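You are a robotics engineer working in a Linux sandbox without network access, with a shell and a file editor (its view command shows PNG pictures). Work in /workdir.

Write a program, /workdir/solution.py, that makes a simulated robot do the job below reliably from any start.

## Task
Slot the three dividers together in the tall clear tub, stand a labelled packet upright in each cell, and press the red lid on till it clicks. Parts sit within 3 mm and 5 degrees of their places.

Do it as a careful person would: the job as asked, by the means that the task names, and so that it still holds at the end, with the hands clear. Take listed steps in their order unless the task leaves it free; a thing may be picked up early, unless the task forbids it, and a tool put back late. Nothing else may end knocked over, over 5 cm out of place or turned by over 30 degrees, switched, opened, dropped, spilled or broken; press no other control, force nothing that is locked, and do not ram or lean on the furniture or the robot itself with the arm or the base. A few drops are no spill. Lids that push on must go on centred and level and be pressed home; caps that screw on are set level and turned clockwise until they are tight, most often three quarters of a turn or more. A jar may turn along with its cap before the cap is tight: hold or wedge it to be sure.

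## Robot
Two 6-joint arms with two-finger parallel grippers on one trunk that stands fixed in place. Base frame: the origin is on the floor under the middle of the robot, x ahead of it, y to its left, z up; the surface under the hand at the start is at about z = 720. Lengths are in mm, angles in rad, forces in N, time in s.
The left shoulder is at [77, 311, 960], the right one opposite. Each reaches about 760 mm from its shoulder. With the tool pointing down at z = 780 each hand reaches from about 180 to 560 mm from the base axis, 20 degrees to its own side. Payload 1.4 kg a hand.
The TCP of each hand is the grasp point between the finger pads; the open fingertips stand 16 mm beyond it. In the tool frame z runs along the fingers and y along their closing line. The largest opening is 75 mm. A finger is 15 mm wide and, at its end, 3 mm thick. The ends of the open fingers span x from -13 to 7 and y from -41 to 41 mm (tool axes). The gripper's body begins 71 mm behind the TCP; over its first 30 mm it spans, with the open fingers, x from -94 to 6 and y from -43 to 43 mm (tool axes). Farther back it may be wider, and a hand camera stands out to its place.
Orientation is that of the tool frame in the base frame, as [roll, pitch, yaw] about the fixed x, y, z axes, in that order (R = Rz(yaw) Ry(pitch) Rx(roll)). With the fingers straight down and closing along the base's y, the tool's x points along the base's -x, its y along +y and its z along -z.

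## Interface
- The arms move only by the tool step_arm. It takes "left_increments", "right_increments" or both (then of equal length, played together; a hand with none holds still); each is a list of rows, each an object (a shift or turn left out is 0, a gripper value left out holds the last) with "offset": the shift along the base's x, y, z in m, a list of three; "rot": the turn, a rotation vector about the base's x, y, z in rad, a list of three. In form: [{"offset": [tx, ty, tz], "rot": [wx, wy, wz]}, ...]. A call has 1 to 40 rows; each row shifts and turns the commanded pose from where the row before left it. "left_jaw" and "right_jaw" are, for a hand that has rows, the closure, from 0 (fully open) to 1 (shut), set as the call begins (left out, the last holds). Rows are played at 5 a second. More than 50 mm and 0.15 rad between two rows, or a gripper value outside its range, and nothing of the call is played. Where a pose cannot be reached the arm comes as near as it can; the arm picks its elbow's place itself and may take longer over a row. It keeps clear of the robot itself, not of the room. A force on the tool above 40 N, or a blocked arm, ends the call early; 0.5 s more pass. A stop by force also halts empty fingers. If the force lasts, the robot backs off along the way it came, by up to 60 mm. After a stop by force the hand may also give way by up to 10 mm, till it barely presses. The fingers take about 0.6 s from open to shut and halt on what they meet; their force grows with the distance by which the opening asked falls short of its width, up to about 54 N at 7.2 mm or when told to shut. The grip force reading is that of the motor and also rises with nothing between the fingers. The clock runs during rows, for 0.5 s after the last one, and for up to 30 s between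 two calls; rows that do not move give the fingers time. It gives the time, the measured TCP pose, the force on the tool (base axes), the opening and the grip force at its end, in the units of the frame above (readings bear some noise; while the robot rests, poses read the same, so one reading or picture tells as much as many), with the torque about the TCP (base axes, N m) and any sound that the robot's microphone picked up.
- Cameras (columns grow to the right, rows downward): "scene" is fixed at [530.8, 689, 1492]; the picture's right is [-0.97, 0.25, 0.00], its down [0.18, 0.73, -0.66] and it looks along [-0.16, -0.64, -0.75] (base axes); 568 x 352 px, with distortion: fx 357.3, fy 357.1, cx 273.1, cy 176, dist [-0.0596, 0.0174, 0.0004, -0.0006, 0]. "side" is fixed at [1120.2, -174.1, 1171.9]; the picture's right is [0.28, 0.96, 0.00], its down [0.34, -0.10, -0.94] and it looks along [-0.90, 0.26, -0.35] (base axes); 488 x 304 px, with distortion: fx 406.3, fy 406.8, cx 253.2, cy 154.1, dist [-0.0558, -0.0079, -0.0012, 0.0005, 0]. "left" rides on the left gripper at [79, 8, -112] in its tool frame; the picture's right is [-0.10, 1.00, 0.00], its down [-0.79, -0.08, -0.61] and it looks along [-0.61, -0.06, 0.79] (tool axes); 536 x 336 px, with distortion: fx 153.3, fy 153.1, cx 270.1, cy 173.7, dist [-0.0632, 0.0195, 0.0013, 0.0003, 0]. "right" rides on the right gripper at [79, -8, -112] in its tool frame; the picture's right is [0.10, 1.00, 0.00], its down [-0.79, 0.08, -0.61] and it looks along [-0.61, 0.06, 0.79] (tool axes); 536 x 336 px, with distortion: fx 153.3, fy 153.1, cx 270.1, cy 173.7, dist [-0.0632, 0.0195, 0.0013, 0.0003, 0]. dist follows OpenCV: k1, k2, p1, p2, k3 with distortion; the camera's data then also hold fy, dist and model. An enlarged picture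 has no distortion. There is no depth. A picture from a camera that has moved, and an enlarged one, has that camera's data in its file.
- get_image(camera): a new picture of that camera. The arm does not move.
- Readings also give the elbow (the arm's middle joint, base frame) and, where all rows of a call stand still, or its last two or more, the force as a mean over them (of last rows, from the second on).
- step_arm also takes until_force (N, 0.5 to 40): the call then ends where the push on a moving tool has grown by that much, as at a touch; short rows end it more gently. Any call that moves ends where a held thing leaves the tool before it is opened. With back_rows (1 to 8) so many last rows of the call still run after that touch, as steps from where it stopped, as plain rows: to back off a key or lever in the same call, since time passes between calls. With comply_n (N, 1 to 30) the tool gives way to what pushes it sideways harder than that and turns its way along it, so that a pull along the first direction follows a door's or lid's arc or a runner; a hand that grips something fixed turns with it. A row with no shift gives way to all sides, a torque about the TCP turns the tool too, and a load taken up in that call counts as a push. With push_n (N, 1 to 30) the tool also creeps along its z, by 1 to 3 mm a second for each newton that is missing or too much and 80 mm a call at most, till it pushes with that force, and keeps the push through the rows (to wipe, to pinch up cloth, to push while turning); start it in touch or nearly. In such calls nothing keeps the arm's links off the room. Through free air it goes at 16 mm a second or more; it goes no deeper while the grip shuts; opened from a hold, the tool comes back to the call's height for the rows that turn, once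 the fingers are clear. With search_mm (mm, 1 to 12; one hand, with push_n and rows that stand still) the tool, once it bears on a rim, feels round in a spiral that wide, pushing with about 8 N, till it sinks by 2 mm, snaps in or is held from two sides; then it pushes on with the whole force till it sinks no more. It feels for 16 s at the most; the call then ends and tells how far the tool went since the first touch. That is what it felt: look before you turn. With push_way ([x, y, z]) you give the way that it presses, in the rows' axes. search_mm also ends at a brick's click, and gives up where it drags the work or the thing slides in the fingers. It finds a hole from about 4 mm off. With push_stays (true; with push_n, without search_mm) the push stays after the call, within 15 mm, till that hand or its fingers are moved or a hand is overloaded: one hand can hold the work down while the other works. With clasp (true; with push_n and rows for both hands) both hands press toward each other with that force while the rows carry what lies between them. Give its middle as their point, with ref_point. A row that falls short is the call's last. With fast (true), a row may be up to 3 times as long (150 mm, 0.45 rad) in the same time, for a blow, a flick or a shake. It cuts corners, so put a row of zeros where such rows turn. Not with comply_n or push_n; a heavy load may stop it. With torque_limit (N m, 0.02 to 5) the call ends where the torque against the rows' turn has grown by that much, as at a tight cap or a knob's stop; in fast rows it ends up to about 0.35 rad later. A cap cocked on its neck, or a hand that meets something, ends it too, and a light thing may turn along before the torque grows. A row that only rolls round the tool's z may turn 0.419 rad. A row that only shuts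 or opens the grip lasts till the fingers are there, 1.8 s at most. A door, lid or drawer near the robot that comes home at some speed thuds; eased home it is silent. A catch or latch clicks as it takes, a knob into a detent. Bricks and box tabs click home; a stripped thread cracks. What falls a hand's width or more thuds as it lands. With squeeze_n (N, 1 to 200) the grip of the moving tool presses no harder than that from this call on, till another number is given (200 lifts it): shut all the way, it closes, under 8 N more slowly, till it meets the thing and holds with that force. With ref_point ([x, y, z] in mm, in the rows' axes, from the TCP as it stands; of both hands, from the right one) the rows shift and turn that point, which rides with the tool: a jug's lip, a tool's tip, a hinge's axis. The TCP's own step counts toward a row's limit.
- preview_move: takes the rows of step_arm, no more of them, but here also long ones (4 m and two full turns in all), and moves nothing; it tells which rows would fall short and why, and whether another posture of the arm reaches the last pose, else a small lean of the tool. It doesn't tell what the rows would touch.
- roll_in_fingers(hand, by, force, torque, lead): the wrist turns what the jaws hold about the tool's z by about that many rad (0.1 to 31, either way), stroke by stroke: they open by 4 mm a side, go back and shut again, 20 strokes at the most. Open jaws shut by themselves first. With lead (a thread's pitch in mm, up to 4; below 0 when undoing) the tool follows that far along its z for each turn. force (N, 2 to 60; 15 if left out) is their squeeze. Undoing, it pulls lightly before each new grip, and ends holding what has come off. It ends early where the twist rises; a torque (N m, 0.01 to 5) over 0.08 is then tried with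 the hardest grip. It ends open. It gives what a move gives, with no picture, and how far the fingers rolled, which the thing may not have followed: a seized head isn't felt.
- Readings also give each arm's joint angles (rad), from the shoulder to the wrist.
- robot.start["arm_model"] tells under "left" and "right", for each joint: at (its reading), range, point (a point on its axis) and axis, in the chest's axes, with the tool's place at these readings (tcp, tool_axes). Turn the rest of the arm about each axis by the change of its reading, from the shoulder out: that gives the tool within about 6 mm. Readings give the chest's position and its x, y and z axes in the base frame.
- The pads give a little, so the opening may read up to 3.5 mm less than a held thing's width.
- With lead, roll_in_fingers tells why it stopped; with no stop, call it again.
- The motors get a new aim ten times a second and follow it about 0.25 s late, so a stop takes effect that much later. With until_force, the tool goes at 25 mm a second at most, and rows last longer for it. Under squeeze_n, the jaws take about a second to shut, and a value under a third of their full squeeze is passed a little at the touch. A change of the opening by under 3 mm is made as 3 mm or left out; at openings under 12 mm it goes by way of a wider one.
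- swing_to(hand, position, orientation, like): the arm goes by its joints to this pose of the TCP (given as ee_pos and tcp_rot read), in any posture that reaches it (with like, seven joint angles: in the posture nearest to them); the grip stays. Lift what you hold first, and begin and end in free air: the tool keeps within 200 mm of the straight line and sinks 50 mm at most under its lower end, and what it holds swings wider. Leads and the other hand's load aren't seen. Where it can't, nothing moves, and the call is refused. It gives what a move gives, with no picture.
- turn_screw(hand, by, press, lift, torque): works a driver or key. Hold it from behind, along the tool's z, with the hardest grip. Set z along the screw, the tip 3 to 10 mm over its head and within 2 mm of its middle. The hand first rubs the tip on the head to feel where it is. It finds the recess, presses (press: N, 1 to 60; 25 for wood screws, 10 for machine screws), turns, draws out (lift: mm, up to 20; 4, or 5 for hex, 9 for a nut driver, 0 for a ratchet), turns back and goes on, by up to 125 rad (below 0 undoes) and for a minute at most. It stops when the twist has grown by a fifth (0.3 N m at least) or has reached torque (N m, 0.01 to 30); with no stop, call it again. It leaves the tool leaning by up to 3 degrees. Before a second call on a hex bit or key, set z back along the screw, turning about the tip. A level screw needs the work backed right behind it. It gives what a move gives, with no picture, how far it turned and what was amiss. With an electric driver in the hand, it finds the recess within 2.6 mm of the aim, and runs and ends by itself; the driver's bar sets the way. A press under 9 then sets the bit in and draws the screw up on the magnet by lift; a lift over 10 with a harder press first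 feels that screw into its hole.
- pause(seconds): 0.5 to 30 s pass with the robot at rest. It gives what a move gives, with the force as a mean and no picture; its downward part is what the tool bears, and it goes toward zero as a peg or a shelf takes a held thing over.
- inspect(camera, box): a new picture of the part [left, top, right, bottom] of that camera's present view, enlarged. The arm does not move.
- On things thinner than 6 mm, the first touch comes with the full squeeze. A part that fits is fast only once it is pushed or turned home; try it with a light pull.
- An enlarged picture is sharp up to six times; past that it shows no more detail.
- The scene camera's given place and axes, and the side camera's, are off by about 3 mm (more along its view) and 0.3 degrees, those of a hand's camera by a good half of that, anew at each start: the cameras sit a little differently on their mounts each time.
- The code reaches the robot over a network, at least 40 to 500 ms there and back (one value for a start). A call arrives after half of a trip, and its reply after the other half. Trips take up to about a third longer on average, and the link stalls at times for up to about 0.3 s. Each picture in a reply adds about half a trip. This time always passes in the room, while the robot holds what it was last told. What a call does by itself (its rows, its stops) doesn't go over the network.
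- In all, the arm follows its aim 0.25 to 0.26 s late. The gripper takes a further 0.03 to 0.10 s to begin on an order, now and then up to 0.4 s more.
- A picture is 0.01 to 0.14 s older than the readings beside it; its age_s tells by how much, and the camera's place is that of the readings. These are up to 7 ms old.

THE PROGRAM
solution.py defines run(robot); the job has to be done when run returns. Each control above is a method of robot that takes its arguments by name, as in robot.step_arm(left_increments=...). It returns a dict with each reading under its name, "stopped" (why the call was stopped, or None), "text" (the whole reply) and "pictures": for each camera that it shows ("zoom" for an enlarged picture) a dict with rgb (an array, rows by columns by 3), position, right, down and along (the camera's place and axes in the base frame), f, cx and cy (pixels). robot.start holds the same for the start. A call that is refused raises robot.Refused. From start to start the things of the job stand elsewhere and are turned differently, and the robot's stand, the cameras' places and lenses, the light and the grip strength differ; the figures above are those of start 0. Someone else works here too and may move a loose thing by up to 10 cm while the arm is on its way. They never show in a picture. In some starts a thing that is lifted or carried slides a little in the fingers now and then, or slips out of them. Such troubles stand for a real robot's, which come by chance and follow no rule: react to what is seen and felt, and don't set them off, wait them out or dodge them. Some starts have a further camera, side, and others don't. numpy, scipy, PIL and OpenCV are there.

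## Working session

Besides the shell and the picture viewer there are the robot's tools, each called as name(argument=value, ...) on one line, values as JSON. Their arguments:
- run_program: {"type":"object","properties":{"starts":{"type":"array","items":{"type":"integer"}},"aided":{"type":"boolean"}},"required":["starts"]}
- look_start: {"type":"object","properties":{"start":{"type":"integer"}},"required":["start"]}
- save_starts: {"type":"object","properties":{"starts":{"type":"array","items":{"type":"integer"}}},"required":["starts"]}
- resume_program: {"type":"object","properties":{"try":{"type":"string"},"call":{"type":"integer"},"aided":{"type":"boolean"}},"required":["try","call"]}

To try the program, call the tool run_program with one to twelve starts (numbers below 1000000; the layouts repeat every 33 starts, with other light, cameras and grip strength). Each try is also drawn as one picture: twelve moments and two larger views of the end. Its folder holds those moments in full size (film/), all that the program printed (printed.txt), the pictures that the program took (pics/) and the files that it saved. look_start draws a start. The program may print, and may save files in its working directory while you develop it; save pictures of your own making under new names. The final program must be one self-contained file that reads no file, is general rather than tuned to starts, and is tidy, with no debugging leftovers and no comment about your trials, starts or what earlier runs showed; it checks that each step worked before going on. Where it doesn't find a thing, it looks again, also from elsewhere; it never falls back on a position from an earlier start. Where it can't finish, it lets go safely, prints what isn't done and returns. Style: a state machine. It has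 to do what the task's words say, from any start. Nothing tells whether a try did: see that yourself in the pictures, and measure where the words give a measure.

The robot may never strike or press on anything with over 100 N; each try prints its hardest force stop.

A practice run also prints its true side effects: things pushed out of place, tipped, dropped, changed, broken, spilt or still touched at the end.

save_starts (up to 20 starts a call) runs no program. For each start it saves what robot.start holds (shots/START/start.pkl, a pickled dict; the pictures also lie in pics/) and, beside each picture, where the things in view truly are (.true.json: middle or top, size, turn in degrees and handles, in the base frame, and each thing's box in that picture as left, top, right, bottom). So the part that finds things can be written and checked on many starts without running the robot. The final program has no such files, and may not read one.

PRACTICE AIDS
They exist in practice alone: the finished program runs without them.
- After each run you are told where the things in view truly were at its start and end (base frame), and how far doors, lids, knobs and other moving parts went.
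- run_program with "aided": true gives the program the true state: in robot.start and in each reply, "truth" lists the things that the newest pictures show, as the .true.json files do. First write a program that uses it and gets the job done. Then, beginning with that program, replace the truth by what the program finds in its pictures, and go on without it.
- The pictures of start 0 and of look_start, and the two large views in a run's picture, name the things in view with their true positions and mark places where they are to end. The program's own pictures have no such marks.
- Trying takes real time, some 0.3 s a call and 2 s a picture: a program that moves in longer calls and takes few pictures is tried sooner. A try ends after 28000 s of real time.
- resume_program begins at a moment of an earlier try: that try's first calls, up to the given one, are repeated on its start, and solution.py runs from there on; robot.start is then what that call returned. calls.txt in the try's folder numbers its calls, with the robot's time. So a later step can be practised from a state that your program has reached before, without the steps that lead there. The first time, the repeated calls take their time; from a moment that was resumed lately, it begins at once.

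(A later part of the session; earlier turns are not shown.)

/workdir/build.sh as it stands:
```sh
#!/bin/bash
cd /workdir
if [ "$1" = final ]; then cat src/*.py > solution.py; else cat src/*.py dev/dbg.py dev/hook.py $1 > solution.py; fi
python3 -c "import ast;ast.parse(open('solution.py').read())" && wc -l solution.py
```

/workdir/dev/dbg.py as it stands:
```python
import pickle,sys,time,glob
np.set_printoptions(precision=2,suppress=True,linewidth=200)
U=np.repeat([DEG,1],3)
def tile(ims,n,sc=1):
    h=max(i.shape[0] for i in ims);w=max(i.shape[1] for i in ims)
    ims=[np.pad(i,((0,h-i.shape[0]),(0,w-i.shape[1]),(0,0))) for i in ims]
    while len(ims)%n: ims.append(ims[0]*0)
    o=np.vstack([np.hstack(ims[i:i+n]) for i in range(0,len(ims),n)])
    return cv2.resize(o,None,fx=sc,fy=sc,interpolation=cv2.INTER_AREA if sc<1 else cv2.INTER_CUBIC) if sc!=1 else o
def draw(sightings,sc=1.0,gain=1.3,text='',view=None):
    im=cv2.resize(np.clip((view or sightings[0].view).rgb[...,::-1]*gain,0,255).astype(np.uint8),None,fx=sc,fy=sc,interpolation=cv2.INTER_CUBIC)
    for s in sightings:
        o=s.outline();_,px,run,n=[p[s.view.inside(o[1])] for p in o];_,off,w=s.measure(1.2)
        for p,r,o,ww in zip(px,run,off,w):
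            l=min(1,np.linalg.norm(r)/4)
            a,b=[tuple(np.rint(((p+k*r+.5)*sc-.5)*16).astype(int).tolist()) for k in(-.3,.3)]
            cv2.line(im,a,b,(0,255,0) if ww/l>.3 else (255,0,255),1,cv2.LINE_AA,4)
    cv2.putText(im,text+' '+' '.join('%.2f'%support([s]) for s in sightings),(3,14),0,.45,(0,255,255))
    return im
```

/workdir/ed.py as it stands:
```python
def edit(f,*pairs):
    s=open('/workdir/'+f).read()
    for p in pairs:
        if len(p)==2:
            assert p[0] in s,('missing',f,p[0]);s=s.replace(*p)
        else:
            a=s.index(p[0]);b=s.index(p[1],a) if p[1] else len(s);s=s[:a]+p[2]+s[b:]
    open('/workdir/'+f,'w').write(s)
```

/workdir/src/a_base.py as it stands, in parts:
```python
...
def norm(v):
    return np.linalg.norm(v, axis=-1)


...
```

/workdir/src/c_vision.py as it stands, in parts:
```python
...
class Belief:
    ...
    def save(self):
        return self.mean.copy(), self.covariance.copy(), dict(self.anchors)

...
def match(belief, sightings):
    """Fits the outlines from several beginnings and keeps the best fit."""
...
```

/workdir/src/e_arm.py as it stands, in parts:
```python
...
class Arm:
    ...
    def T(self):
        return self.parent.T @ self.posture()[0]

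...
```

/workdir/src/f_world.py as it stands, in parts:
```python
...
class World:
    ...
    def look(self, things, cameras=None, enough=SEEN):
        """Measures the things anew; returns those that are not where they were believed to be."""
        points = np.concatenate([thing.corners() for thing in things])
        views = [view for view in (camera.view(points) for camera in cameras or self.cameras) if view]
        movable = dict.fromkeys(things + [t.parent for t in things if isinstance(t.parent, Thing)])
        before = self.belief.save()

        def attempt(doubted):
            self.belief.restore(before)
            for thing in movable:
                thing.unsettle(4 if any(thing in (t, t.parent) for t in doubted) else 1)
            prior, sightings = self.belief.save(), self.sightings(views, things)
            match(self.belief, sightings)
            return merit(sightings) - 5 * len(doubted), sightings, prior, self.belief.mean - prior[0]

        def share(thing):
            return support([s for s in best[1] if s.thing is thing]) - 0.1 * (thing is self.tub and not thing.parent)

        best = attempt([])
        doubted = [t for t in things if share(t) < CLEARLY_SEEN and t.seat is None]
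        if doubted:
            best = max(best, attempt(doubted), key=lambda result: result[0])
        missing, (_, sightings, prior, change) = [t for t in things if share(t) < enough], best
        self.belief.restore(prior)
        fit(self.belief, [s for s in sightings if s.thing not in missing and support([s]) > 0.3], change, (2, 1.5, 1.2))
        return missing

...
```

run_program(starts=[41,36,100,101,106,109,104,110], aided=true)

```text
start 41: the program ran to its end; ended at 762 s after 590 calls; force stops 0; side effects: tub packet2 on the floor; picture: runs/027_start41/film.png
truly, at the start (base frame, mm): tall clear tub middle [521.0, -98.0, 770.0], turned -97.0 degrees; short divider middle [447.0, 61.0, 766.0], turned 14.0 degrees; long divider middle [440.0, 88.0, 766.0], turned 14.0 degrees; long divider middle [453.0, 33.0, 766.0], turned 14.0 degrees; yellow label packet middle [359.0, -68.0, 764.0], turned -64.0 degrees; yellow label packet middle [435.0, -230.0, 764.0], turned 114.0 degrees; yellow label packet middle [358.0, -288.0, 764.0], turned 95.0 degrees; yellow label packet middle [457.0, -323.0, 764.0], turned 54.0 degrees; yellow label packet middle [572.0, -249.0, 764.0], turned -102.0 degrees; yellow label packet middle [519.0, -316.0, 764.0], turned 85.0 degrees; red tub lid middle [544.0, 241.0, 738.0], turned 36.0 degrees; divider rest middle [447.0, 61.0, 734.0], turned -76.0 degrees; flour scoop middle [650.0, -230.0, 736.0], turned -86.0 degrees
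truly, at the end (base frame, mm): tall clear tub middle [458.0, -124.0, 770.0], turned 150.0 degrees; short divider middle [457.0, -124.0, 756.0], turned 59.0 degrees; long divider middle [467.0, -108.0, 756.0], turned -30.0 degrees; long divider middle [448.0, -141.0, 756.0], turned -30.0 degrees; yellow label packet middle [359.0, -68.0, 764.0], turned -64.0 degrees; yellow label packet middle [407.0, -139.0, 768.0], turned 150.0 degrees; yellow label packet middle [317.0, -154.0, 10.0], turned 135.0 degrees; yellow label packet middle [427.0, -107.0, 768.0], turned -30.0 degrees; yellow label packet middle [572.0, -249.0, 764.0], turned -102.0 degrees; yellow label packet middle [519.0, -316.0, 764.0], turned 85.0 degrees; red tub lid middle [544.0, 241.0, 738.0], turned 36.0 degrees; divider rest middle [447.0, 60.0, 734.0], turned -77.0 degrees
truly, parts that move: kitchen scale tare button slides from 0 (shut) to 2 (open) mm: -0 at the start, -0 to -0 on the way, -0 at the end
INJECT drop tub 22
RECOVER c80 162s
INJECT drop short divider 10
RECOVER c129 240s
RETRIEVE c130 241s
INJECT drop long divider 12
RECOVER c202 352s
RETRIEVE c203 354s
INJECT drop long divider 22
RECOVER c272 464s
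RETRIEVE c273 466s
INJECT drop packet 8
RECOVER c345 582s
RETRIEVE c346 584s
INJECT drop packet 16
RECOVER c414 681s
RETRIEVE c415 683s
INJECT drop packet 28
   TEXT 486 heard: thud
   TEXT 487 heard: thud
RECOVER c487 779s
RETRIEVE c488 781s
ABANDON c588 883s
Not finished: could not find the packet. Still open: packet not in place (4), lid not in place (1), lid not clicked home.
END c590 888s

start 36: the program ran to its end; ended at 637 s after 423 calls; force stops 0; side effects: none; picture: runs/027_start36/film.png
truly, at the start (base frame, mm): tall clear tub middle [426.0, -84.0, 770.0], turned -75.0 degrees; short divider middle [400.0, 58.0, 766.0], turned 0.0 degrees; long divider middle [400.0, 86.0, 766.0], turned 0.0 degrees; long divider middle [401.0, 30.0, 766.0], turned 0.0 degrees; yellow label packet middle [338.0, -213.0, 764.0], turned 151.0 degrees; yellow label packet middle [324.0, -282.0, 764.0], turned 38.0 degrees; yellow label packet middle [399.0, -279.0, 764.0], turned -88.0 degrees; yellow label packet middle [510.0, -226.0, 764.0], turned 55.0 degrees; yellow label packet middle [408.0, -359.0, 764.0], turned -170.0 degrees; yellow label packet middle [296.0, -110.0, 764.0], turned 37.0 degrees; red tub lid middle [403.0, 269.0, 736.0], turned 33.0 degrees; divider rest middle [400.0, 58.0, 734.0], turned -90.0 degrees; small zip bag middle [582.0, 32.0, 722.0]; small zip bag middle [580.0, 142.0, 722.0]; flour scoop middle [600.0, -230.0, 736.0], turned -86.0 degrees; small zip bag middle [585.0, 252.0, 722.0]
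truly, at the end (base frame, mm): tall clear tub middle [427.0, -81.0, 770.0], turned -75.0 degrees; short divider middle [426.0, -80.0, 756.0], turned 15.0 degrees; long divider middle [407.0, -85.0, 756.0], turned 105.0 degrees; long divider middle [445.0, -75.0, 756.0], turned 105.0 degrees; yellow label packet middle [336.0, -213.0, 764.0], turned 150.0 degrees; yellow label packet middle [324.0, -282.0, 764.0], turned 38.0 degrees; yellow label packet middle [373.0, -182.0, 748.0], turned -71.0 degrees; yellow label packet middle [510.0, -226.0, 764.0], turned 55.0 degrees; yellow label packet middle [408.0, -359.0, 764.0], turned -170.0 degrees; yellow label packet middle [436.0, -115.0, 768.0], turned 106.0 degrees; red tub lid middle [403.0, 269.0, 736.0], turned 33.0 degrees; small zip bag middle [585.0, 252.0, 722.0]; divider rest middle [400.0, 56.0, 734.0], turned -90.0 degrees; flour scoop middle [600.0, -230.0, 736.0], turned -86.0 degrees
truly, parts that move: kitchen scale tare button slides from 0 (shut) to 2 (open) mm: -0 at the start, -0 to -0 on the way, -0 at the end
INJECT drop packet 50
RECOVER c232 465s
RETRIEVE c233 468s
INJECT drop packet 70
RECOVER c301 581s
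RETRIEVE c302 582s
ABANDON c421 723s
Not finished: could not find the packet. Still open: packet not in place (5), lid not in place (1), lid not clicked home.
END c423 727s

start 100: the program ran to its end; ended at 420 s after 286 calls; force stops 0; side effects: none; picture: runs/027_start100/film.png
truly, at the start (base frame, mm): tall clear tub middle [318.0, -206.0, 770.0], turned -67.0 degrees; short divider middle [371.0, -33.0, 766.0], turned -7.0 degrees; long divider middle [374.0, -5.0, 766.0], turned -7.0 degrees; long divider middle [368.0, -61.0, 766.0], turned -7.0 degrees; yellow label packet middle [363.0, -406.0, 764.0], turned -73.0 degrees; yellow label packet middle [519.0, -166.0, 764.0], turned -91.0 degrees; yellow label packet middle [424.0, -361.0, 764.0], turned -109.0 degrees; yellow label packet middle [261.0, -371.0, 764.0], turned 74.0 degrees; yellow label packet middle [438.0, -264.0, 764.0], turned -83.0 degrees; yellow label packet middle [469.0, -447.0, 764.0], turned 136.0 degrees; red tub lid middle [402.0, 136.0, 736.0], turned -122.0 degrees; divider rest middle [371.0, -33.0, 734.0], turned -97.0 degrees; flour scoop middle [550.0, -330.0, 736.0], turned -86.0 degrees; small zip bag middle [530.0, 42.0, 722.0]; small zip bag middle [532.0, -68.0, 722.0]; small zip bag middle [535.0, 152.0, 722.0]
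truly, at the end (base frame, mm): tall clear tub middle [317.0, -207.0, 770.0], turned -67.0 degrees; short divider middle [317.0, -206.0, 756.0], turned 23.0 degrees; long divider middle [335.0, -199.0, 756.0], turned -67.0 degrees; long divider middle [312.0, 29.0, 738.0], turned 6.0 degrees; yellow label packet middle [363.0, -406.0, 764.0], turned -73.0 degrees; yellow label packet middle [519.0, -166.0, 764.0], turned -91.0 degrees; yellow label packet middle [424.0, -361.0, 764.0], turned -109.0 degrees; yellow label packet middle [261.0, -371.0, 764.0], turned 74.0 degrees; yellow label packet middle [438.0, -264.0, 764.0], turned -83.0 degrees; yellow label packet middle [469.0, -447.0, 764.0], turned 136.0 degrees; red tub lid middle [402.0, 137.0, 736.0], turned -121.0 degrees; flour scoop middle [550.0, -330.0, 736.0], turned -86.0 degrees; clear tub middle [601.0, 439.0, 747.0], turned -90.0 degrees; small zip bag middle [535.0, 152.0, 722.0]; divider rest middle [371.0, -33.0, 734.0], turned -97.0 degrees
truly, parts that move: kitchen scale tare button slides from 0 (shut) to 2 (open) mm: -0 at the start, -0 to -0 on the way, -0 at the end
INJECT drop short divider 40
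RECOVER c85 154s
RETRIEVE c86 156s
INJECT drop long divider 60
RECOVER c151 252s
RETRIEVE c152 253s
INJECT drop long divider 100
RECOVER c221 357s
RETRIEVE c221 357s
ABANDON c282 498s
Not finished: could not reach to put the long divider in its place. Still open: long divider not in place (1), packet not in place (6), lid not in place (1), lid not clicked home.
END c286 513s

start 101: the program ran to its end; ended at 272 s after 161 calls; force stops 0; side effects: none; picture: runs/027_start101/film.png
truly, at the start (base frame, mm): tall clear tub middle [432.0, -92.0, 770.0], turned -88.0 degrees; short divider middle [414.0, 60.0, 766.0], turned -14.0 degrees; long divider middle [420.0, 87.0, 766.0], turned -14.0 degrees; long divider middle [407.0, 32.0, 766.0], turned -14.0 degrees; yellow label packet middle [305.0, -34.0, 764.0], turned 117.0 degrees; yellow label packet middle [434.0, -366.0, 764.0], turned 8.0 degrees; yellow label packet middle [319.0, -218.0, 764.0], turned -42.0 degrees; yellow label packet middle [515.0, -333.0, 764.0], turned 41.0 degrees; yellow label packet middle [593.0, -60.0, 764.0], turned -168.0 degrees; yellow label packet middle [410.0, -274.0, 764.0], turned 86.0 degrees; red tub lid middle [421.0, 322.0, 736.0], turned 169.0 degrees; divider rest middle [414.0, 60.0, 734.0], turned -104.0 degrees; small zip bag middle [580.0, 142.0, 722.0]; small zip bag middle [582.0, 32.0, 722.0]; small zip bag middle [585.0, 252.0, 722.0]; torn zip bag middle [676.0, 142.0, 722.0]
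truly, at the end (base frame, mm): tall clear tub middle [430.0, -92.0, 770.0], turned -88.0 degrees; short divider middle [430.0, -92.0, 756.0], turned 2.0 degrees; long divider middle [420.0, 87.0, 766.0], turned -14.0 degrees; long divider middle [406.0, 32.0, 766.0], turned -14.0 degrees; yellow label packet middle [305.0, -34.0, 764.0], turned 117.0 degrees; yellow label packet middle [434.0, -366.0, 764.0], turned 8.0 degrees; yellow label packet middle [319.0, -218.0, 764.0], turned -42.0 degrees; yellow label packet middle [515.0, -333.0, 764.0], turned 41.0 degrees; yellow label packet middle [593.0, -60.0, 764.0], turned -168.0 degrees; yellow label packet middle [410.0, -274.0, 764.0], turned 86.0 degrees; red tub lid middle [421.0, 322.0, 736.0], turned 169.0 degrees; small zip bag middle [585.0, 252.0, 722.0]; divider rest middle [414.0, 60.0, 734.0], turned -104.0 degrees; flour scoop middle [600.0, -230.0, 736.0], turned -86.0 degrees
truly, parts that move: kitchen scale tare button slides from 0 (shut) to 2 (open) mm: -0 at the start, -0 to -0 on the way, -0 at the end
INJECT quit long quit
ABANDON c148 273s
Not finished: injected. Still open: long divider not in place (2), packet not in place (6), lid not in place (1), lid not clicked home.
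END c161 314s

start 106: the program ran to its end; ended at 191 s after 107 calls; force stops 0; side effects: none; picture: runs/027_start106/film.png
truly, at the start (base frame, mm): tall clear tub middle [401.0, -151.0, 770.0], turned 75.0 degrees; short divider middle [441.0, 13.0, 766.0], turned 1.0 degrees; long divider middle [441.0, 41.0, 766.0], turned 1.0 degrees; long divider middle [442.0, -15.0, 766.0], turned 1.0 degrees; yellow label packet middle [360.0, -356.0, 764.0], turned -96.0 degrees; yellow label packet middle [307.0, -299.0, 764.0], turned -70.0 degrees; yellow label packet middle [527.0, -80.0, 764.0], turned 50.0 degrees; yellow label packet middle [483.0, -353.0, 764.0], turned 107.0 degrees; yellow label packet middle [499.0, -280.0, 764.0], turned 179.0 degrees; yellow label packet middle [515.0, -189.0, 764.0], turned -107.0 degrees; red tub lid middle [490.0, 238.0, 736.0], turned 64.0 degrees; divider rest middle [441.0, 13.0, 734.0], turned -89.0 degrees; flour scoop middle [600.0, -280.0, 736.0], turned -86.0 degrees; clear tub middle [651.0, 489.0, 747.0], turned -90.0 degrees; small zip bag middle [596.0, 197.0, 722.0]; small zip bag middle [583.0, -18.0, 722.0]
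truly, at the end (base frame, mm): tall clear tub middle [401.0, -151.0, 770.0], turned 75.0 degrees; short divider middle [441.0, 14.0, 766.0], turned 1.0 degrees; long divider middle [441.0, 41.0, 766.0], turned 1.0 degrees; long divider middle [442.0, -15.0, 766.0], turned 1.0 degrees; yellow label packet middle [360.0, -356.0, 764.0], turned -96.0 degrees; yellow label packet middle [307.0, -299.0, 764.0], turned -70.0 degrees; yellow label packet middle [527.0, -80.0, 764.0], turned 50.0 degrees; yellow label packet middle [483.0, -353.0, 764.0], turned 107.0 degrees; yellow label packet middle [499.0, -280.0, 764.0], turned 179.0 degrees; yellow label packet middle [515.0, -189.0, 764.0], turned -107.0 degrees; red tub lid middle [490.0, 238.0, 736.0], turned 64.0 degrees; flour scoop middle [600.0, -280.0, 736.0], turned -86.0 degrees
truly, parts that move: kitchen scale tare button slides from 0 (shut) to 2 (open) mm: -0 at the start, -0 to -0 on the way, -0 at the end
INJECT refuse refuse
ABANDON c93 181s
Not finished: row 1 steps farther than a row can; nothing moved. Still open: short divider not in place (1), long divider not in place (2), packet not in place (6), lid not in place (1), lid not clicked home.
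END c106 218s

start 109: the program ran to its end; ended at 844 s after 627 calls; force stops 0; side effects: none; picture: runs/027_start109/film.png
truly, at the start (base frame, mm): tall clear tub middle [410.0, 3.0, 770.0], turned -84.0 degrees; short divider middle [451.0, 158.0, 766.0], turned -1.0 degrees; long divider middle [452.0, 186.0, 766.0], turned -1.0 degrees; long divider middle [450.0, 130.0, 766.0], turned -1.0 degrees; yellow label packet middle [333.0, 161.0, 764.0], turned 14.0 degrees; yellow label packet middle [430.0, -189.0, 764.0], turned 57.0 degrees; yellow label packet middle [357.0, -179.0, 764.0], turned -168.0 degrees; yellow label packet middle [319.0, -294.0, 764.0], turned -159.0 degrees; yellow label packet middle [596.0, 2.0, 764.0], turned 64.0 degrees; yellow label packet middle [303.0, -108.0, 764.0], turned 121.0 degrees; red tub lid middle [524.0, 306.0, 738.0], turned -82.0 degrees; divider rest middle [451.0, 158.0, 734.0], turned -91.0 degrees; small zip bag middle [580.0, 79.0, 722.0]
truly, at the end (base frame, mm): tall clear tub middle [407.0, -2.0, 770.0], turned -84.0 degrees; short divider middle [407.0, -2.0, 756.0], turned 6.0 degrees; long divider middle [387.0, -4.0, 756.0], turned -84.0 degrees; long divider middle [427.0, -1.0, 756.0], turned -84.0 degrees; yellow label packet middle [364.0, 29.0, 768.0], turned -84.0 degrees; yellow label packet middle [372.0, -43.0, 768.0], turned 96.0 degrees; yellow label packet middle [411.0, -38.0, 768.0], turned -85.0 degrees; yellow label packet middle [449.0, -33.0, 768.0], turned -84.0 degrees; yellow label packet middle [403.0, 32.0, 768.0], turned 97.0 degrees; yellow label packet middle [441.0, 37.0, 768.0], turned 96.0 degrees; red tub lid middle [407.0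, -2.0, 827.0], turned 96.0 degrees; divider rest middle [451.0, 157.0, 734.0], turned -91.0 degrees; small zip bag middle [594.0, 301.0, 722.0]; small zip bag middle [562.0, 176.0, 722.0]
truly, parts that move: kitchen scale tare button slides from 0 (shut) to 2 (open) mm: -0 at the start, -0 to -0 on the way, -0 at the end
INJECT bias bias short divider
INJECT bias bias long divider
INJECT bias bias packet
INJECT bias bias lid
PRESS c608 995s
   TEXT 619 heard: snap
Done: three dividers and six packets are in the tub, and the lid has clicked home.
END c627 1034s

start 104: the program ran to its end; ended at 989 s after 668 calls; force stops 0; side effects: none; picture: runs/027_start104/film.png
truly, at the start (base frame, mm): tall clear tub middle [423.0, -42.0, 770.0], turned 0.0 degrees; short divider middle [461.0, 98.0, 766.0], turned 2.0 degrees; long divider middle [460.0, 126.0, 766.0], turned 2.0 degrees; long divider middle [462.0, 70.0, 766.0], turned 2.0 degrees; yellow label packet middle [351.0, 121.0, 764.0], turned -89.0 degrees; yellow label packet middle [535.0, -69.0, 764.0], turned 97.0 degrees; yellow label packet middle [393.0, -269.0, 764.0], turned 33.0 degrees; yellow label packet middle [497.0, -267.0, 764.0], turned -11.0 degrees; yellow label packet middle [583.0, 22.0, 765.0], turned -110.0 degrees; yellow label packet middle [489.0, -177.0, 764.0], turned -122.0 degrees; red tub lid middle [440.0, 250.0, 736.0], turned 90.0 degrees; divider rest middle [461.0, 98.0, 734.0], turned -88.0 degrees
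truly, at the end (base frame, mm): tall clear tub middle [418.0, -40.0, 770.0], turned 1.0 degrees; short divider middle [418.0, -40.0, 756.0], turned -89.0 degrees; long divider middle [418.0, -20.0, 756.0], turned 1.0 degrees; long divider middle [418.0, -59.0, 756.0], turned 1.0 degrees; yellow label packet middle [383.0, -2.0, 768.0], turned 0.0 degrees; yellow label packet middle [453.0, 2.0, 768.0], turned 1.0 degrees; yellow label packet middle [381.0, -40.0, 768.0], turned 0.0 degrees; yellow label packet middle [383.0, -79.0, 768.0], turned 1.0 degrees; yellow label packet middle [454.0, -41.0, 768.0], turned -179.0 degrees; yellow label packet middle [455.0, -78.0, 768.0], turned -179.0 degrees; red tub lid middle [418.0, -40.0, 827.0], turned 1.0 degrees; divider rest middle [461.0, 97.0, 734.0], turned -88.0 degrees
truly, parts that move: kitchen scale tare button slides from 0 (shut) to 2 (open) mm: -0 at the start, -0 to -0 on the way, -0 at the end
INJECT ram ram short divider
RECOVER c79 134s
RECOVER c480 798s
RETRIEVE c481 799s
INJECT ram ram lid
RECOVER c598 981s
PRESS c647 1045s
   TEXT 659 heard: snap
Done: three dividers and six packets are in the tub, and the lid has clicked home.
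END c668 1086s

start 110: the program ran to its end; ended at 463 s after 265 calls; force stops 0; side effects: none; picture: runs/027_start110/film.png
truly, at the start (base frame, mm): tall clear tub middle [466.0, -37.0, 770.0], turned -110.0 degrees; short divider middle [437.0, 122.0, 766.0], turned 0.0 degrees; long divider middle [437.0, 150.0, 766.0], turned 0.0 degrees; long divider middle [437.0, 94.0, 766.0], turned 0.0 degrees; yellow label packet middle [315.0, -131.0, 764.0], turned -153.0 degrees; yellow label packet middle [322.0, 19.0, 764.0], turned 149.0 degrees; yellow label packet middle [329.0, -309.0, 764.0], turned 127.0 degrees; yellow label packet middle [429.0, -267.0, 764.0], turned 61.0 degrees; yellow label packet middle [472.0, -192.0, 764.0], turned -155.0 degrees; yellow label packet middle [338.0, -230.0, 764.0], turned -166.0 degrees; red tub lid middle [403.0, 365.0, 736.0], turned -132.0 degrees; divider rest middle [437.0, 122.0, 734.0], turned -90.0 degrees; small zip bag middle [585.0, 302.0, 722.0]
truly, at the end (base frame, mm): tall clear tub middle [463.0, -34.0, 770.0], turned -110.0 degrees; short divider middle [463.0, -34.0, 756.0], turned -20.0 degrees; long divider middle [445.0, -26.0, 756.0], turned -110.0 degrees; long divider middle [482.0, -40.0, 756.0], turned 70.0 degrees; yellow label packet middle [315.0, -131.0, 764.0], turned -153.0 degrees; yellow label packet middle [322.0, 19.0, 764.0], turned 149.0 degrees; yellow label packet middle [329.0, -309.0, 764.0], turned 127.0 degrees; yellow label packet middle [429.0, -268.0, 764.0], turned 62.0 degrees; yellow label packet middle [472.0, -192.0, 764.0], turned -155.0 degrees; yellow label packet middle [338.0, -230.0, 764.0], turned -166.0 degrees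; red tub lid middle [403.0, 365.0, 736.0], turned -132.0 degrees; divider rest middle [437.0, 122.0, 734.0], turned -89.0 degrees; small zip bag middle [585.0, 302.0, 722.0]
truly, parts that move: kitchen scale tare button slides from 0 (shut) to 2 (open) mm: -0 at the start, -0 to -0 on the way, -0 at the end
INJECT quit packet quit
ABANDON c253 511s
Not finished: injected. Still open: packet not in place (6), lid not in place (1), lid not clicked home.
END c265 545s
```

```bash
cd /workdir && ./build.sh >/dev/null; grep -n "APPROACH c4[0-9][0-9]" runs/027_start104/full.txt | cut -c1-140; awk '/APPROACH c4[4-9][0-9]/{p=1} p' runs/027_start104/full.txt | sed 's/ yaw/ y/g; s/ tilt/ t/g; s/^ *//' | cut -c1-190 | head -90
```

```text
251:APPROACH c414 698s packet right cost 0.4 at [ 490. -180.] grasp [ 0.  0. 88.] tilt 10 to [ 36. -39.   4.]
286:APPROACH c464 774s packet right cost 3.0 at [535. -73.] grasp [ 0.  0. 88.] tilt 25 to [36. 39.  4.]
301:APPROACH c486 806s packet right cost 4.0 at [582.  18.] grasp [ 0.  0. 88.] tilt 40 to [36.  0.  4.]
APPROACH c464 774s packet right cost 3.0 at [535. -73.] grasp [ 0.  0. 88.] t 25 to [36. 39.  4.]
look 96 c469 0.4s tub 0.77 (s0.79/203 r0.70/215 l0.79/231) err [ 0.2 -4.7 -0.1] y -0.1 t 0.1/0
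look 97 c472 0.3s packet 0.72 (s0.75/28 r0.67/55 l0.58/12) err [-0.  -4.1  0.2] y 0.1 t 0.2/0
look 98 c476 0.3s packet 0.74 (s0.75/28 r0.70/54 l0.58/12) err [ 0.  -4.   0.3] y 0.3 t 0.1/0
GRIP c476 788s
settle 4.9 -9.9 -> 1.5 1.4 in 1
settle 0.4 -0.3 -> 0.4 -0.3 in 0
LIFT c479 794s
STOPPED 480 stopped in row 12 (right hand): the held thing left the tool; the commanded pose is now the measured one
TEXT 480 stopped in row 12 (right hand): the held thing left the tool; the commanded pose is now the measured one
RECOVER c480 798s
LIFT c480 798s
RETRIEVE c481 799s
look 99 c486 0.6s packet 0.79 (s0.77/28 r0.74/28 l0.53/7) err [ 1.3 -3.4  0.6] y 0.6 t 0.2/0
CHOOSE c486 806s
APPROACH c486 806s packet right cost 4.0 at [582.  18.] grasp [ 0.  0. 88.] t 40 to [36.  0.  4.]
look 100 c491 0.5s tub 0.78 (s0.78/139 r0.60/64 l0.81/231) err [ 0.7 -4.4 -0.1] y -0.1 t 0.1/0
look 101 c494 0.2s packet 0.74 (s0.66/32 r0.69/51 l0.79/18) err [-0.1 -4.2 -0.5] y -0.2 t 0.5/2
look 102 c498 0.3s packet 0.58 (s0.60/32 r0.40/47 l0.81/17) err [ 0.2 -4.  -0.5] y -0.2 t 0.6/2
GRIP c498 819s
settle 3.5 -3.8 -> 1.0 2.5 in 1
settle 0.9 0.5 -> 0.9 0.5 in 0
LIFT c501 826s
look 103 c505 0.3s packet 0.57 (s0.62/20 r0.31/32 l0.80/16) err [ 0.1 -3.2  0.1] y -0.6 t 4.0/7
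misfit [  0.4  -4.3  69.4 127.2  60.3 112.3] gap 5.6 F [1.1, 1.6, -3.0] slid [ 0.6  0.5 -0.   4.8 -0.2  1.6]
CARRY c505 831s
look 104 c509 0.7s packet 0.68 (s0.56/12 r0.55/21 l0.75/14) err [ 0.5 -3.  -0.4] y 0.1 t 0.9/4 | tub 0.82 (s0.79/187 r0.82/102 l0.81/199) err [ 0.6 -4.4 -0.1] y -0.1 t 0.1/0
misfit [ -0.7   0.4   0.1  -2.3  -3.9 107.5] gap 5.6 F [0.3, -0.9, 1.9] slid [ 0.2  0.8  0.3  7.6 -0.1  3.6]
INSERT c509 841s
lower 105: 4.4 2.8 in 0
settle 4.4 2.8 -> 1.6 2.4 in 2
look 105 c514 0.6s packet 0.73 (s0.68/12 r0.56/20 l0.76/14) err [ 0.9 -3.   0.1] y -0.1 t 0.1/3 | tub 0.83 (s0.80/188 r0.87/103 l0.81/196) err [ 0.7 -4.4 -0.1] y -0.1 t 0.1/0
misfit [  0.1  -0.1  -0.1   0.6   0.7 107. ] gap 5.6 F [2.1, 2.5, -1.1] slid [ 0.   0.9  0.5  7.5 -0.1  3.7]
lower 74: 1.2 0.0 in 1
settle 1.2 0.0 -> 1.2 0.0 in 0
look 106 c518 0.5s packet 0.71 (s0.68/13 r0.49/18 l0.76/15) err [ 0.9 -3.1 -0.3] y -0.0 t 0.5/3 | tub 0.82 (s0.82/200 r0.79/91 l0.81/208) err [ 0.6 -4.4 -0.1] y -0.1 t 0.1/0
misfit [-0.4  0.   0.1 -0.5 -0.6 74.5] gap 5.6 F [0.4, -0.4, 2.7] slid [-0.2  1.1  0.7  7.5 -0.1  3.8]
lower 52: 1.2 -0.4 in 1
look 107 c522 0.6s packet 0.73 (s0.71/12 r0.47/16 l0.77/16) err [ 0.7 -3.2 -0.2] y 0.0 t 0.5/3 | tub 0.82 (s0.82/198 r0.79/81 l0.81/210) err [ 0.7 -4.4 -0.1] y -0.1 t 0.1/0
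misfit [-0.4  0.2  0.1  0.  -1.8 51.7] gap 5.6 F [0.6, 1.3, 2.4] slid [-0.3  1.2  1.   7.6 -0.1  3.7]
lower 2: 2.4 -1.0 in 1
settle 2.4 -1.0 -> 0.9 -0.5 in 3
look 108 c529 0.5s packet 0.62 (s0.55/10 r0.37/4 l0.51/6) err [ 0.6 -4.3  0.3] y 0.3 t 0.2/2 | tub 0.81 (s0.81/180 r0.73/91 l0.82/211) err [ 0.6 -4.4 -0.1] y -0.0 t 0.1/0
misfit [-0.1  0.1  0.4 -0.9 -0.5  1.1] gap 5.6 F [-1.2, -0.5, -0.7] slid [-0.3  1.3  1.1  8.4 -0.1  3.9]
RELEASE c529 875s
WITHDRAW c529 875s
CHECK c532 880s
look 109 c535 0.5s packet 0.69 (s0.68/16 r0.56/25 l0.66/10) err [ 0.7 -4.5  0.1] y 0.4 t 0.4/0 | tub 0.83 (s0.82/193 r0.85/104 l0.81/219) err [ 0.6 -4.4 -0.1] y -0.1 t 0.1/0
misfit [ 0.5  0.   0.5 -0.7 -1.3 -0. ] gap 74.9 F [1.2, 1.4, -3.1] slid 
CHOOSE c535 881s
APPROACH c535 882s packet right cost 5.9 at [515. -96.] grasp [-14.   0.  88.] t 40 to [36. 39.  4.]
look 110 c540 0.4s tub 0.79 (s0.82/218 r0.72/203 l0.81/224) err [ 0.6 -4.4 -0.1] y -0.1 t 0.1/0
look 111 c543 0.2s packet 0.69 (s0.77/28 r0.62/49 l0.48/7) err [ 1.1 -3.5  0.4] y 0.5 t 0.2/0
look 112 c547 0.2s packet 0.70 (s0.77/28 r0.63/46 l0.48/7) err [ 1.  -3.6  0.3] y 0.4 t 0.3/0
GRIP c547 896s
settle 0.8 -1.5 -> 0.8 -1.5 in 0
settle 1.1 -0.7 -> 1.1 -0.7 in 0
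LIFT c549 901s
look 113 c553 0.3s packet 0.76 (s0.75/27 r0.64/31 l0.75/13) err [ 0.5 -2.8  0.4] y 0.4 t 1.3/1
misfit [  1.3   0.7  86.4  56.3 -92.8 105.1] gap 2.3 F [-2.1, 1.6, -3.2] slid [ 0.4  0.2 -0.3  0.3 -0.1 -0.9]
CARRY c553 907s
look 114 c557 0.5s packet 0.75 (s0.73/17 r0.53/19 l0.79/17) err [ 0.8 -4.2  0.5] y -0.1 t 0.8/1 | tub 0.85 (s0.82/211 r0.89/105 l0.82/198) err [ 0.6 -4.4 -0.1] y -0.1 t 0.1/0
misfit [ -0.3   0.7   0.1  -2.6  -3.8 104.4] gap 2.3 F [1.1, -0.8, 2.4] slid [ 0.1  0.2 -0.3  1.5 -0.   0.4]
INSERT c557 919s
lower 105: 4.5 -0.2 in 0
settle 4.5 -0.2 -> 0.8 -0.7 in 3
look 115 c563 0.6s packet 0.77 (s0.76/17 r0.55/20 l0.79/17) err [ 1.4 -3.6 -0.1] y -0.0 t 0.6/1 | tub 0.84 (s0.83/211 r0.89/107 l0.82/199) err [ 0.7 -4.3 -0.1] y -0.2 t 0.1/0
misfit [  0.2   0.6   0.1  -1.   -0.8 102.8] gap 2.3 F [1.0, 1.3, -2.7] slid [ 0.1  0.2 -0.3  1.  -0.   0. ]
lower 74: 1.0 0.6 in 1
settle 1.0 0.6 -> 1.0 0.6 in 0
look 116 c567 0.6s packet 0.74 (s0.76/17 r0.45/18 l0.80/19) err [ 1.  -4.6 -0.4] y -0.2 t 0.5/0 | tub 0.84 (s0.84/209 r0.84/103 l0.82/197) err [ 0.7 -4.4 -0.1] y -0.1 t 0.1/0
misfit [-0.4 -0.1 -0.1  1.2 -0.2 75.5] gap 2.3 F [0.0, -0.3, 1.9] slid [-0.4  0.2 -0.   1.4  0.   0.3]
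lower 52: 1.5 0.8 in 1
look 117 c571 0.5s packet 0.75 (s0.79/17 r0.41/17 l0.81/20) err [ 1.2 -4.6  0. ] y 0.2 t 0.1/1 | tub 0.85 (s0.85/206 r0.88/107 l0.82/195) err [ 0.7 -4.4 -0.1] y -0.1 t 0.1/0
misfit [ 0.   0.1  0.3 -0.8  1.1 52.9] gap 2.3 F [0.1, 0.4, 2.9] slid [-0.5  0.2  0.2  1.4  0.   0.2]
lower 2: 0.4 0.5 in 1
settle 0.4 0.5 -> 0.4 0.5 in 0
look 118 c575 0.6s packet 0.65 (s0.58/16 r0.24/8 l0.74/19) err [ 1.3 -4.8 -0.5] y 0.1 t 0.4/1 | tub 0.81 (s0.86/186 r0.64/116 l0.84/191) err [ 0.7 -4.4 -0.1] y -0.1 t 0.1/0
misfit [-0.2  0.2  0.2 -0.7  0.8  2.4] gap 2.3 F [0.8, 0.0, 3.4] slid [-0.6  0.1  0.3  1.8  0.   0.1]
RELEASE c575 948s
WITHDRAW c575 948s
CHECK c578 953s
look 119 c581 0.6s packet 0.68 (s0.57/18 r0.57/24 l0.74/19) err [ 0.8 -4.2  0. ] y 0.1 t 0.3/0 | tub 0.84 (s0.86/196 r0.81/105 l0.82/198) err [ 0.7 -4.4 -0.1] y -0.1 t 0.1/0
misfit [-0.2 -0.   0.2 -0.9  1.5 -0.1] gap 74.9 F [0.6, 1.1, -2.5] slid 
CHOOSE c581 955s
APPROACH c581 955s lid left cost 0.0 at [441. 246.] grasp [ 0.  0. 33.] t 15 to [ 0.  0. 91.]
look 120 c589 0.3s tub 0.84 (s0.84/228 r0.82/219) err [ 0.7 -4.4 -0.1] y -0.0 t 0.1/0
look 121 c592 0.3s lid 0.88 (s0.87/67 r0.69/31 l0.90/80) err [ 0.5 -4.2  0.1] y -0.2 t 0.4/0
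look 122 c596 0.3s lid 0.86 (s0.83/45 r0.68/27 l0.88/68) err [ 0.5 -4.2  0.1] y -0.2 t 0.4/0
INJECT ram ram lid
```

View /workdir/runs/027_start41/film.png

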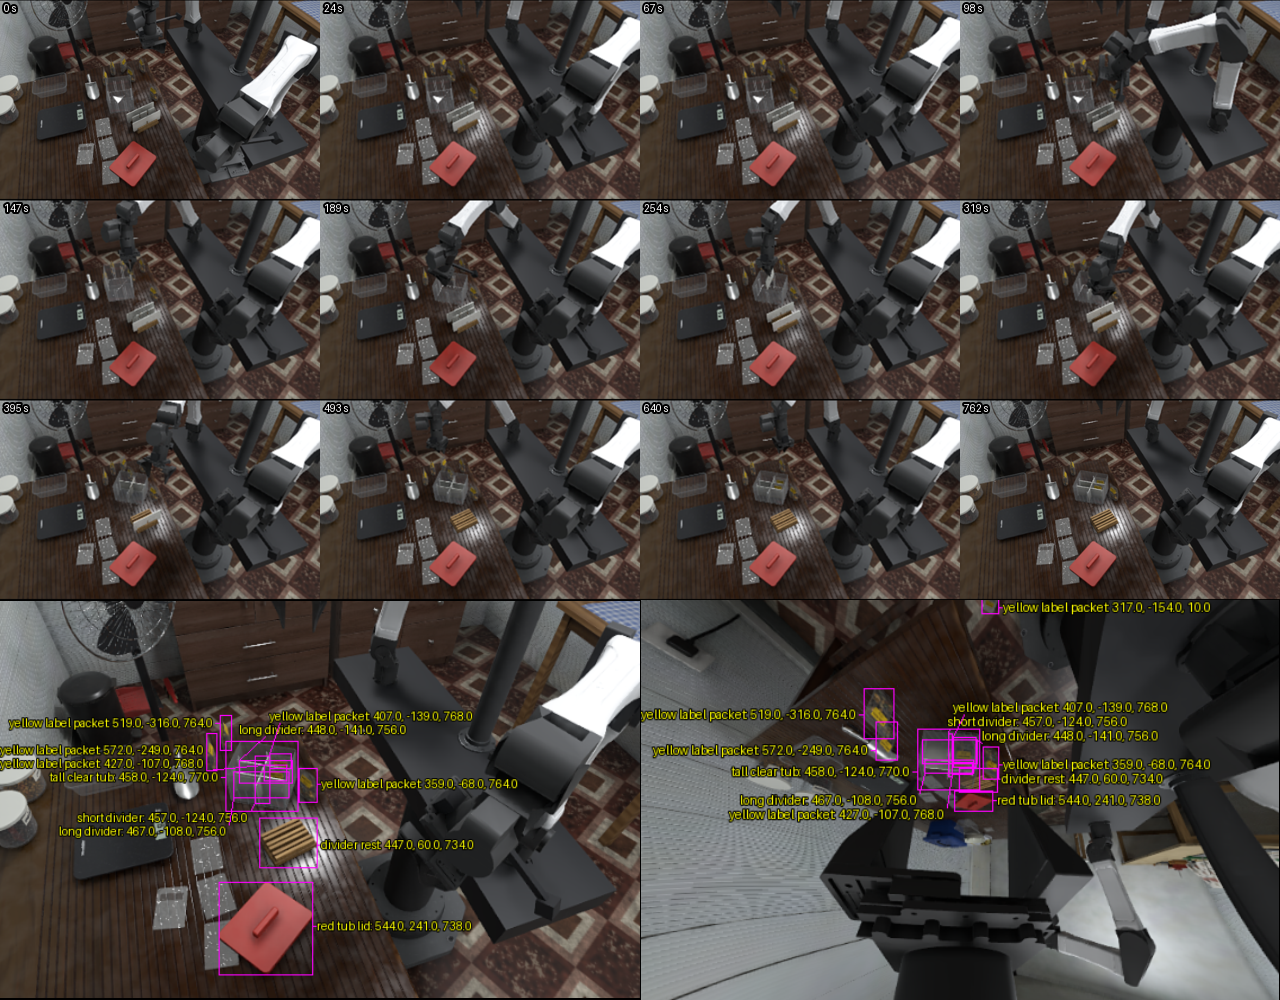

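```bash
cd /workdir && awk '/INJECT drop long divider 100/{p=1} p' runs/027_start100/full.txt | sed 's/ yaw/ y/g; s/ tilt/ t/g; s/^ *//' | cut -c1-170 | grep -v "^misfit\|^settle" | head -50; echo; awk '/INJECT drop packet 28/{p=1} p' runs/027_start41/full.txt | sed 's/ yaw/ y/g; s/ tilt/ t/g; s/^ *//' | cut -c1-130 | grep -v "^misfit\|^settle" | head -12
```

```text
INJECT drop long divider 100
RECOVER c221 357s
LIFT c221 357s
RETRIEVE c221 357s
look 52 c226 0.6s MISSING long d 0.09 (s0.02/52 r0.20/51 l0.04/41) err [ 56.6 -91.6  28. ] y -12.5 t 0.3/122
look 53 c230 0.6s MISSING long d 0.02 (s0.02/52 r0.00/52 l0.04/41) err [ 56.6 -91.6  28. ] y -12.5 t 0.3/122
look 54 c234 0.5s MISSING long d 0.03 (s0.02/52 r0.03/44 l0.04/41) err [ 56.6 -91.6  28. ] y -12.5 t 0.3/122
look 55 c238 0.5s long d 0.78 (s0.78/21 r0.76/44 l0.12/2) err [-0.2 -2.6 -1.1] y -0.2 t 0.7/0
CHOOSE c238 379s
candidates 
APPROACH c238 385s long divider right cost 0.2 at [ 334. -202.] grasp [-18.   0.  60.] t 10 to [ 0. 20.  4.]
look 56 c243 0.8s tub 0.84 (s0.83/238 r0.82/147 l0.83/117) err [ 1.4 -1.3 -0.1] y -0.2 t 0.2/0
CHOOSE c243 396s
candidates 
APPROACH c243 401s long divider right cost 0.2 at [ 306. -214.] grasp [-18.   0.  60.] t 10 to [ 0. 20.  4.]
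look 57 c248 0.3s tub 0.83 (s0.83/243 r0.81/155 l0.83/117) err [ 1.4 -1.3 -0.1] y -0.2 t 0.2/0
look 58 c251 0.4s long d 0.60 (s0.56/38 r0.68/44 l0.12/8) err [-0.2  0.9  0.1] y -0.2 t 0.3/0
CHOOSE c251 411s
candidates 
APPROACH c251 417s long divider right cost 0.1 at [ 335. -198.] grasp [-18.   0.  60.] t 10 to [ 0. 20.  4.]
look 59 c256 0.8s tub 0.82 (s0.82/244 r0.80/172 l0.80/126) err [ 1.4 -1.2 -0.1] y -0.3 t 0.1/0
CHOOSE c256 426s
candidates 
APPROACH c256 431s long divider right cost 0.2 at [ 311. -211.] grasp [-18.   0.  60.] t 10 to [ 0. 20.  4.]
look 60 c261 0.3s tub 0.82 (s0.83/248 r0.80/158 l0.80/126) err [ 1.3 -1.4 -0.1] y -0.2 t 0.1/0
look 61 c264 0.4s long d 0.63 (s0.59/39 r0.68/46 l0.10/6) err [ 0.8 -1.6  0. ] y -0.2 t 0.3/0
CHOOSE c264 441s
candidates 
APPROACH c264 447s long divider right cost 0.5 at [ 336. -201.] grasp [-18.   0.  60.] t 10 to [ 0. 20.  4.]
look 62 c269 0.8s tub 0.83 (s0.82/253 r0.82/163 l0.80/126) err [ 1.4 -1.2 -0.1] y -0.2 t 0.1/0
CHOOSE c269 456s
candidates 
APPROACH c269 461s long divider right cost 1.0 at [ 315. -210.] grasp [-18.   0.  60.] t 10 to [ 0. 20.  4.]
look 63 c274 0.3s tub 0.82 (s0.83/257 r0.79/158 l0.80/126) err [ 1.3 -1.4 -0.1] y -0.2 t 0.1/0
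look 64 c277 0.5s long d 0.60 (s0.57/37 r0.66/48 l0.11/8) err [-0.1  0.7  0. ] y -0.2 t 0.3/0
CHOOSE c277 471s
candidates 
APPROACH c277 477s long divider right cost 1.6 at [ 335. -198.] grasp [-18.   0.  60.] t 10 to [ 0. 20.  4.]
look 65 c282 0.5s tub 0.82 (s0.82/261 r0.81/174 l0.80/126) err [ 1.4 -1.2 -0.1] y -0.3 t 0.1/0
CHOOSE c282 485s
candidates 
candidates 
ABANDON c282 498s
FINISH c282 498s
REPORT c286 513s
Not finished: could not reach to put the long divider in its place. Still open: long divider not in place (1), packet not in place (6), lid not in place (1), lid not clic
END c286 513s

INJECT drop packet 28
TEXT 486 heard: thud
TEXT 487 heard: thud
RECOVER c487 779s
LIFT c487 779s
RETRIEVE c488 781s
look 103 c493 0.5s MISSING packet 0.00 (s0.00/24 r0.00/28 l0.00/0) err [ -48.5 -148.6   -4. ] y -54.5 t 0.1/0
look 104 c497 0.5s MISSING packet 0.00 (s0.00/24 r0.00/27 l0.00/0) err [ -48.5 -148.6   -4. ] y -54.5 t 0.1/0
look 105 c501 0.5s MISSING packet 0.00 (s0.00/24 r0.00/27 l0.00/0) err [ -48.5 -148.6   -4. ] y -54.5 t 0.1/0
look 106 c505 0.5s MISSING packet 0.00 (s0.00/16 r0.00/28 l0.01/5) err [ 62.  -35.9   0.2] y -0.3 t 0.0/0
look 107 c509 0.6s MISSING packet 0.00 (s0.00/16 r0.00/28 l0.01/5) err [ 62.  -35.9   0.2] y -0.3 t 0.0/0
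look 108 c513 0.6s MISSING packet 0.00 (s0.00/16 r0.00/42 l0.01/5) err [ 62.  -35.9   0.2] y -0.3 t 0.0/0
```

```bash
cd /workdir && python3 - <<'E'
from ed import edit
edit('src/f_world.py',
('''        before = self.belief.save()

        def attempt(doubted):''','''        before, taken = self.belief.save(), {part: part.T[:3, 3] for part in self.parts if part.found}

        def mistaken(thing):
            return thing in self.parts and any(norm(thing.T[:3, 3] - taken[t]) < 10 for t in taken if t is not thing)

        def attempt(doubted):'''),
('''            match(self.belief, sightings)
''','''            match(self.belief, sightings)
            sightings = [s for s in sightings if not mistaken(s.thing)]
'''))
E
echo "resume('027_start100',221,'retrieve')" > var/res.py; ./build.sh var/res.py; grep -n "^ *22[0-2]\b" runs/027_start100/calls.txt | cut -c1-160; cat t11.py
```

```text
1710 solution.py
220:220 297.1 s step_arm
221:221 299.3 s step_arm
222:222 300.9 s step_arm
"""replays the looks of each packet's carry with other in-hand doubts; compares with where it then stood"""
import os;os.environ['OMP_NUM_THREADS']=os.environ['OPENBLAS_NUM_THREADS']='1'
import sys,glob,pickle,re
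exec(open('dev/state.py').read())
cv2.setNumThreads(1);World.look=_look
exec(open(sys.argv[1]).read())
PICS={}
Camera.view=lambda self,points:View(PICS[self.name],self) if self.name in PICS else None
A=[]
for d in sorted(sum([glob.glob('runs/%s*'%a) for a in sys.argv[2:]],[])):
    start,states=pickle.load(open(d+'/states.pkl','rb'));log=pickle.load(open(d+'/log.pkl','rb'))
    def J(k):
        j=Job.__new__(Job);j.__dict__=thaw(states[k][3],None,start);return j
    for k,s in enumerate(states):
        if [x[1] for x in states[k-1:k+7]]!='grip lift carry insert release withdraw check choose'.split(): continue
        j=J(k);p=j.plan;w=j.world
        if p.thing.shape is not PACKET or not p.parent: continue
        if 'regrip' in globals(): regrip(j)
        n=0;zs=[]
        for i in range(s[0]+1,states[k+3][0]+1):
            name,a,r=log[i]
            if name=='inspect':
                z=r['pictures']['zoom'];PICS[a['camera']]=dict(z,rgb=cv2.imdecode(z['rgb'],1))
                if log[i+1][0]!='inspect' or log[i+1][1]['camera'] in PICS:
                    m=w.look([p.thing,w.tub][:1+(n>0)]);n+=1;PICS.clear();zs.append(twist(inv(p.grasp)@inv(p.thing.local))/U)
            else:
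                for arm in w.arms: arm.note(r)
        tool=inv(p.target)@inv(w.tub.T)@p.arm.T;F=p.target@HALF_TURNS[int(tool[0,0]<0)]
        a=apply(inv(F)@inv(w.tub.T)@p.thing.T,[(0,0,0),(0,0,44)]);b=apply(inv(F)@J(k+6).plan.thing.local,(0,0,50))
        A.append(np.r_[b[:2]-a[0,:2],b[:2]-a[1,:2],a[0,2],zs[-1][[1,3,5]]])
        if np.abs(A[-1][:2]).max()>1.5 or np.abs(zs[-1][3:]).max()>3: print(d[5:],s[0],A[-1],np.array(zs)[:,5].round(1))
A=np.array(A);print(sys.argv[1],len(A),'mean',A.mean(0),'std',A.std(0))
```

resume_program(try="runs/027_start100", call=221, aided=true)

```text
start 100: the program ran to its end; ended at 343 s after 27 calls; force stops 0; side effects: none; picture: runs/028_start100/film.png
truly, at the start (base frame, mm): tall clear tub middle [318.0, -206.0, 770.0], turned -67.0 degrees; short divider middle [371.0, -33.0, 766.0], turned -7.0 degrees; long divider middle [374.0, -5.0, 766.0], turned -7.0 degrees; long divider middle [368.0, -61.0, 766.0], turned -7.0 degrees; yellow label packet middle [363.0, -406.0, 764.0], turned -73.0 degrees; yellow label packet middle [519.0, -166.0, 764.0], turned -91.0 degrees; yellow label packet middle [424.0, -361.0, 764.0], turned -109.0 degrees; yellow label packet middle [261.0, -371.0, 764.0], turned 74.0 degrees; yellow label packet middle [438.0, -264.0, 764.0], turned -83.0 degrees; yellow label packet middle [469.0, -447.0, 764.0], turned 136.0 degrees; red tub lid middle [402.0, 136.0, 736.0], turned -122.0 degrees; divider rest middle [371.0, -33.0, 734.0], turned -97.0 degrees; flour scoop middle [550.0, -330.0, 736.0], turned -86.0 degrees; small zip bag middle [530.0, 42.0, 722.0]; small zip bag middle [532.0, -68.0, 722.0]; small zip bag middle [535.0, 152.0, 722.0]
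truly, at the end (base frame, mm): tall clear tub middle [317.0, -207.0, 770.0], turned -67.0 degrees; short divider middle [317.0, -206.0, 756.0], turned 23.0 degrees; long divider middle [335.0, -199.0, 756.0], turned -67.0 degrees; long divider middle [312.0, 29.0, 738.0], turned 6.0 degrees; yellow label packet middle [363.0, -406.0, 764.0], turned -73.0 degrees; yellow label packet middle [519.0, -166.0, 764.0], turned -91.0 degrees; yellow label packet middle [424.0, -361.0, 764.0], turned -109.0 degrees; yellow label packet middle [261.0, -371.0, 764.0], turned 74.0 degrees; yellow label packet middle [438.0, -264.0, 764.0], turned -83.0 degrees; yellow label packet middle [469.0, -447.0, 764.0], turned 136.0 degrees; red tub lid middle [402.0, 137.0, 736.0], turned -121.0 degrees; flour scoop middle [550.0, -330.0, 736.0], turned -86.0 degrees; clear tub middle [601.0, 439.0, 747.0], turned -90.0 degrees; small zip bag middle [535.0, 152.0, 722.0]; divider rest middle [371.0, -33.0, 734.0], turned -97.0 degrees
truly, parts that move: kitchen scale tare button slides from 0 (shut) to 2 (open) mm: -0 at the start, -0 to -0 on the way, -0 at the end
RETRIEVE c221 249s
ABANDON c246 287s
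Not finished: lost the long divider. Still open: long divider not in place (1), packet not in place (6), lid not in place (1), lid not clicked home.
END c248 293s
```

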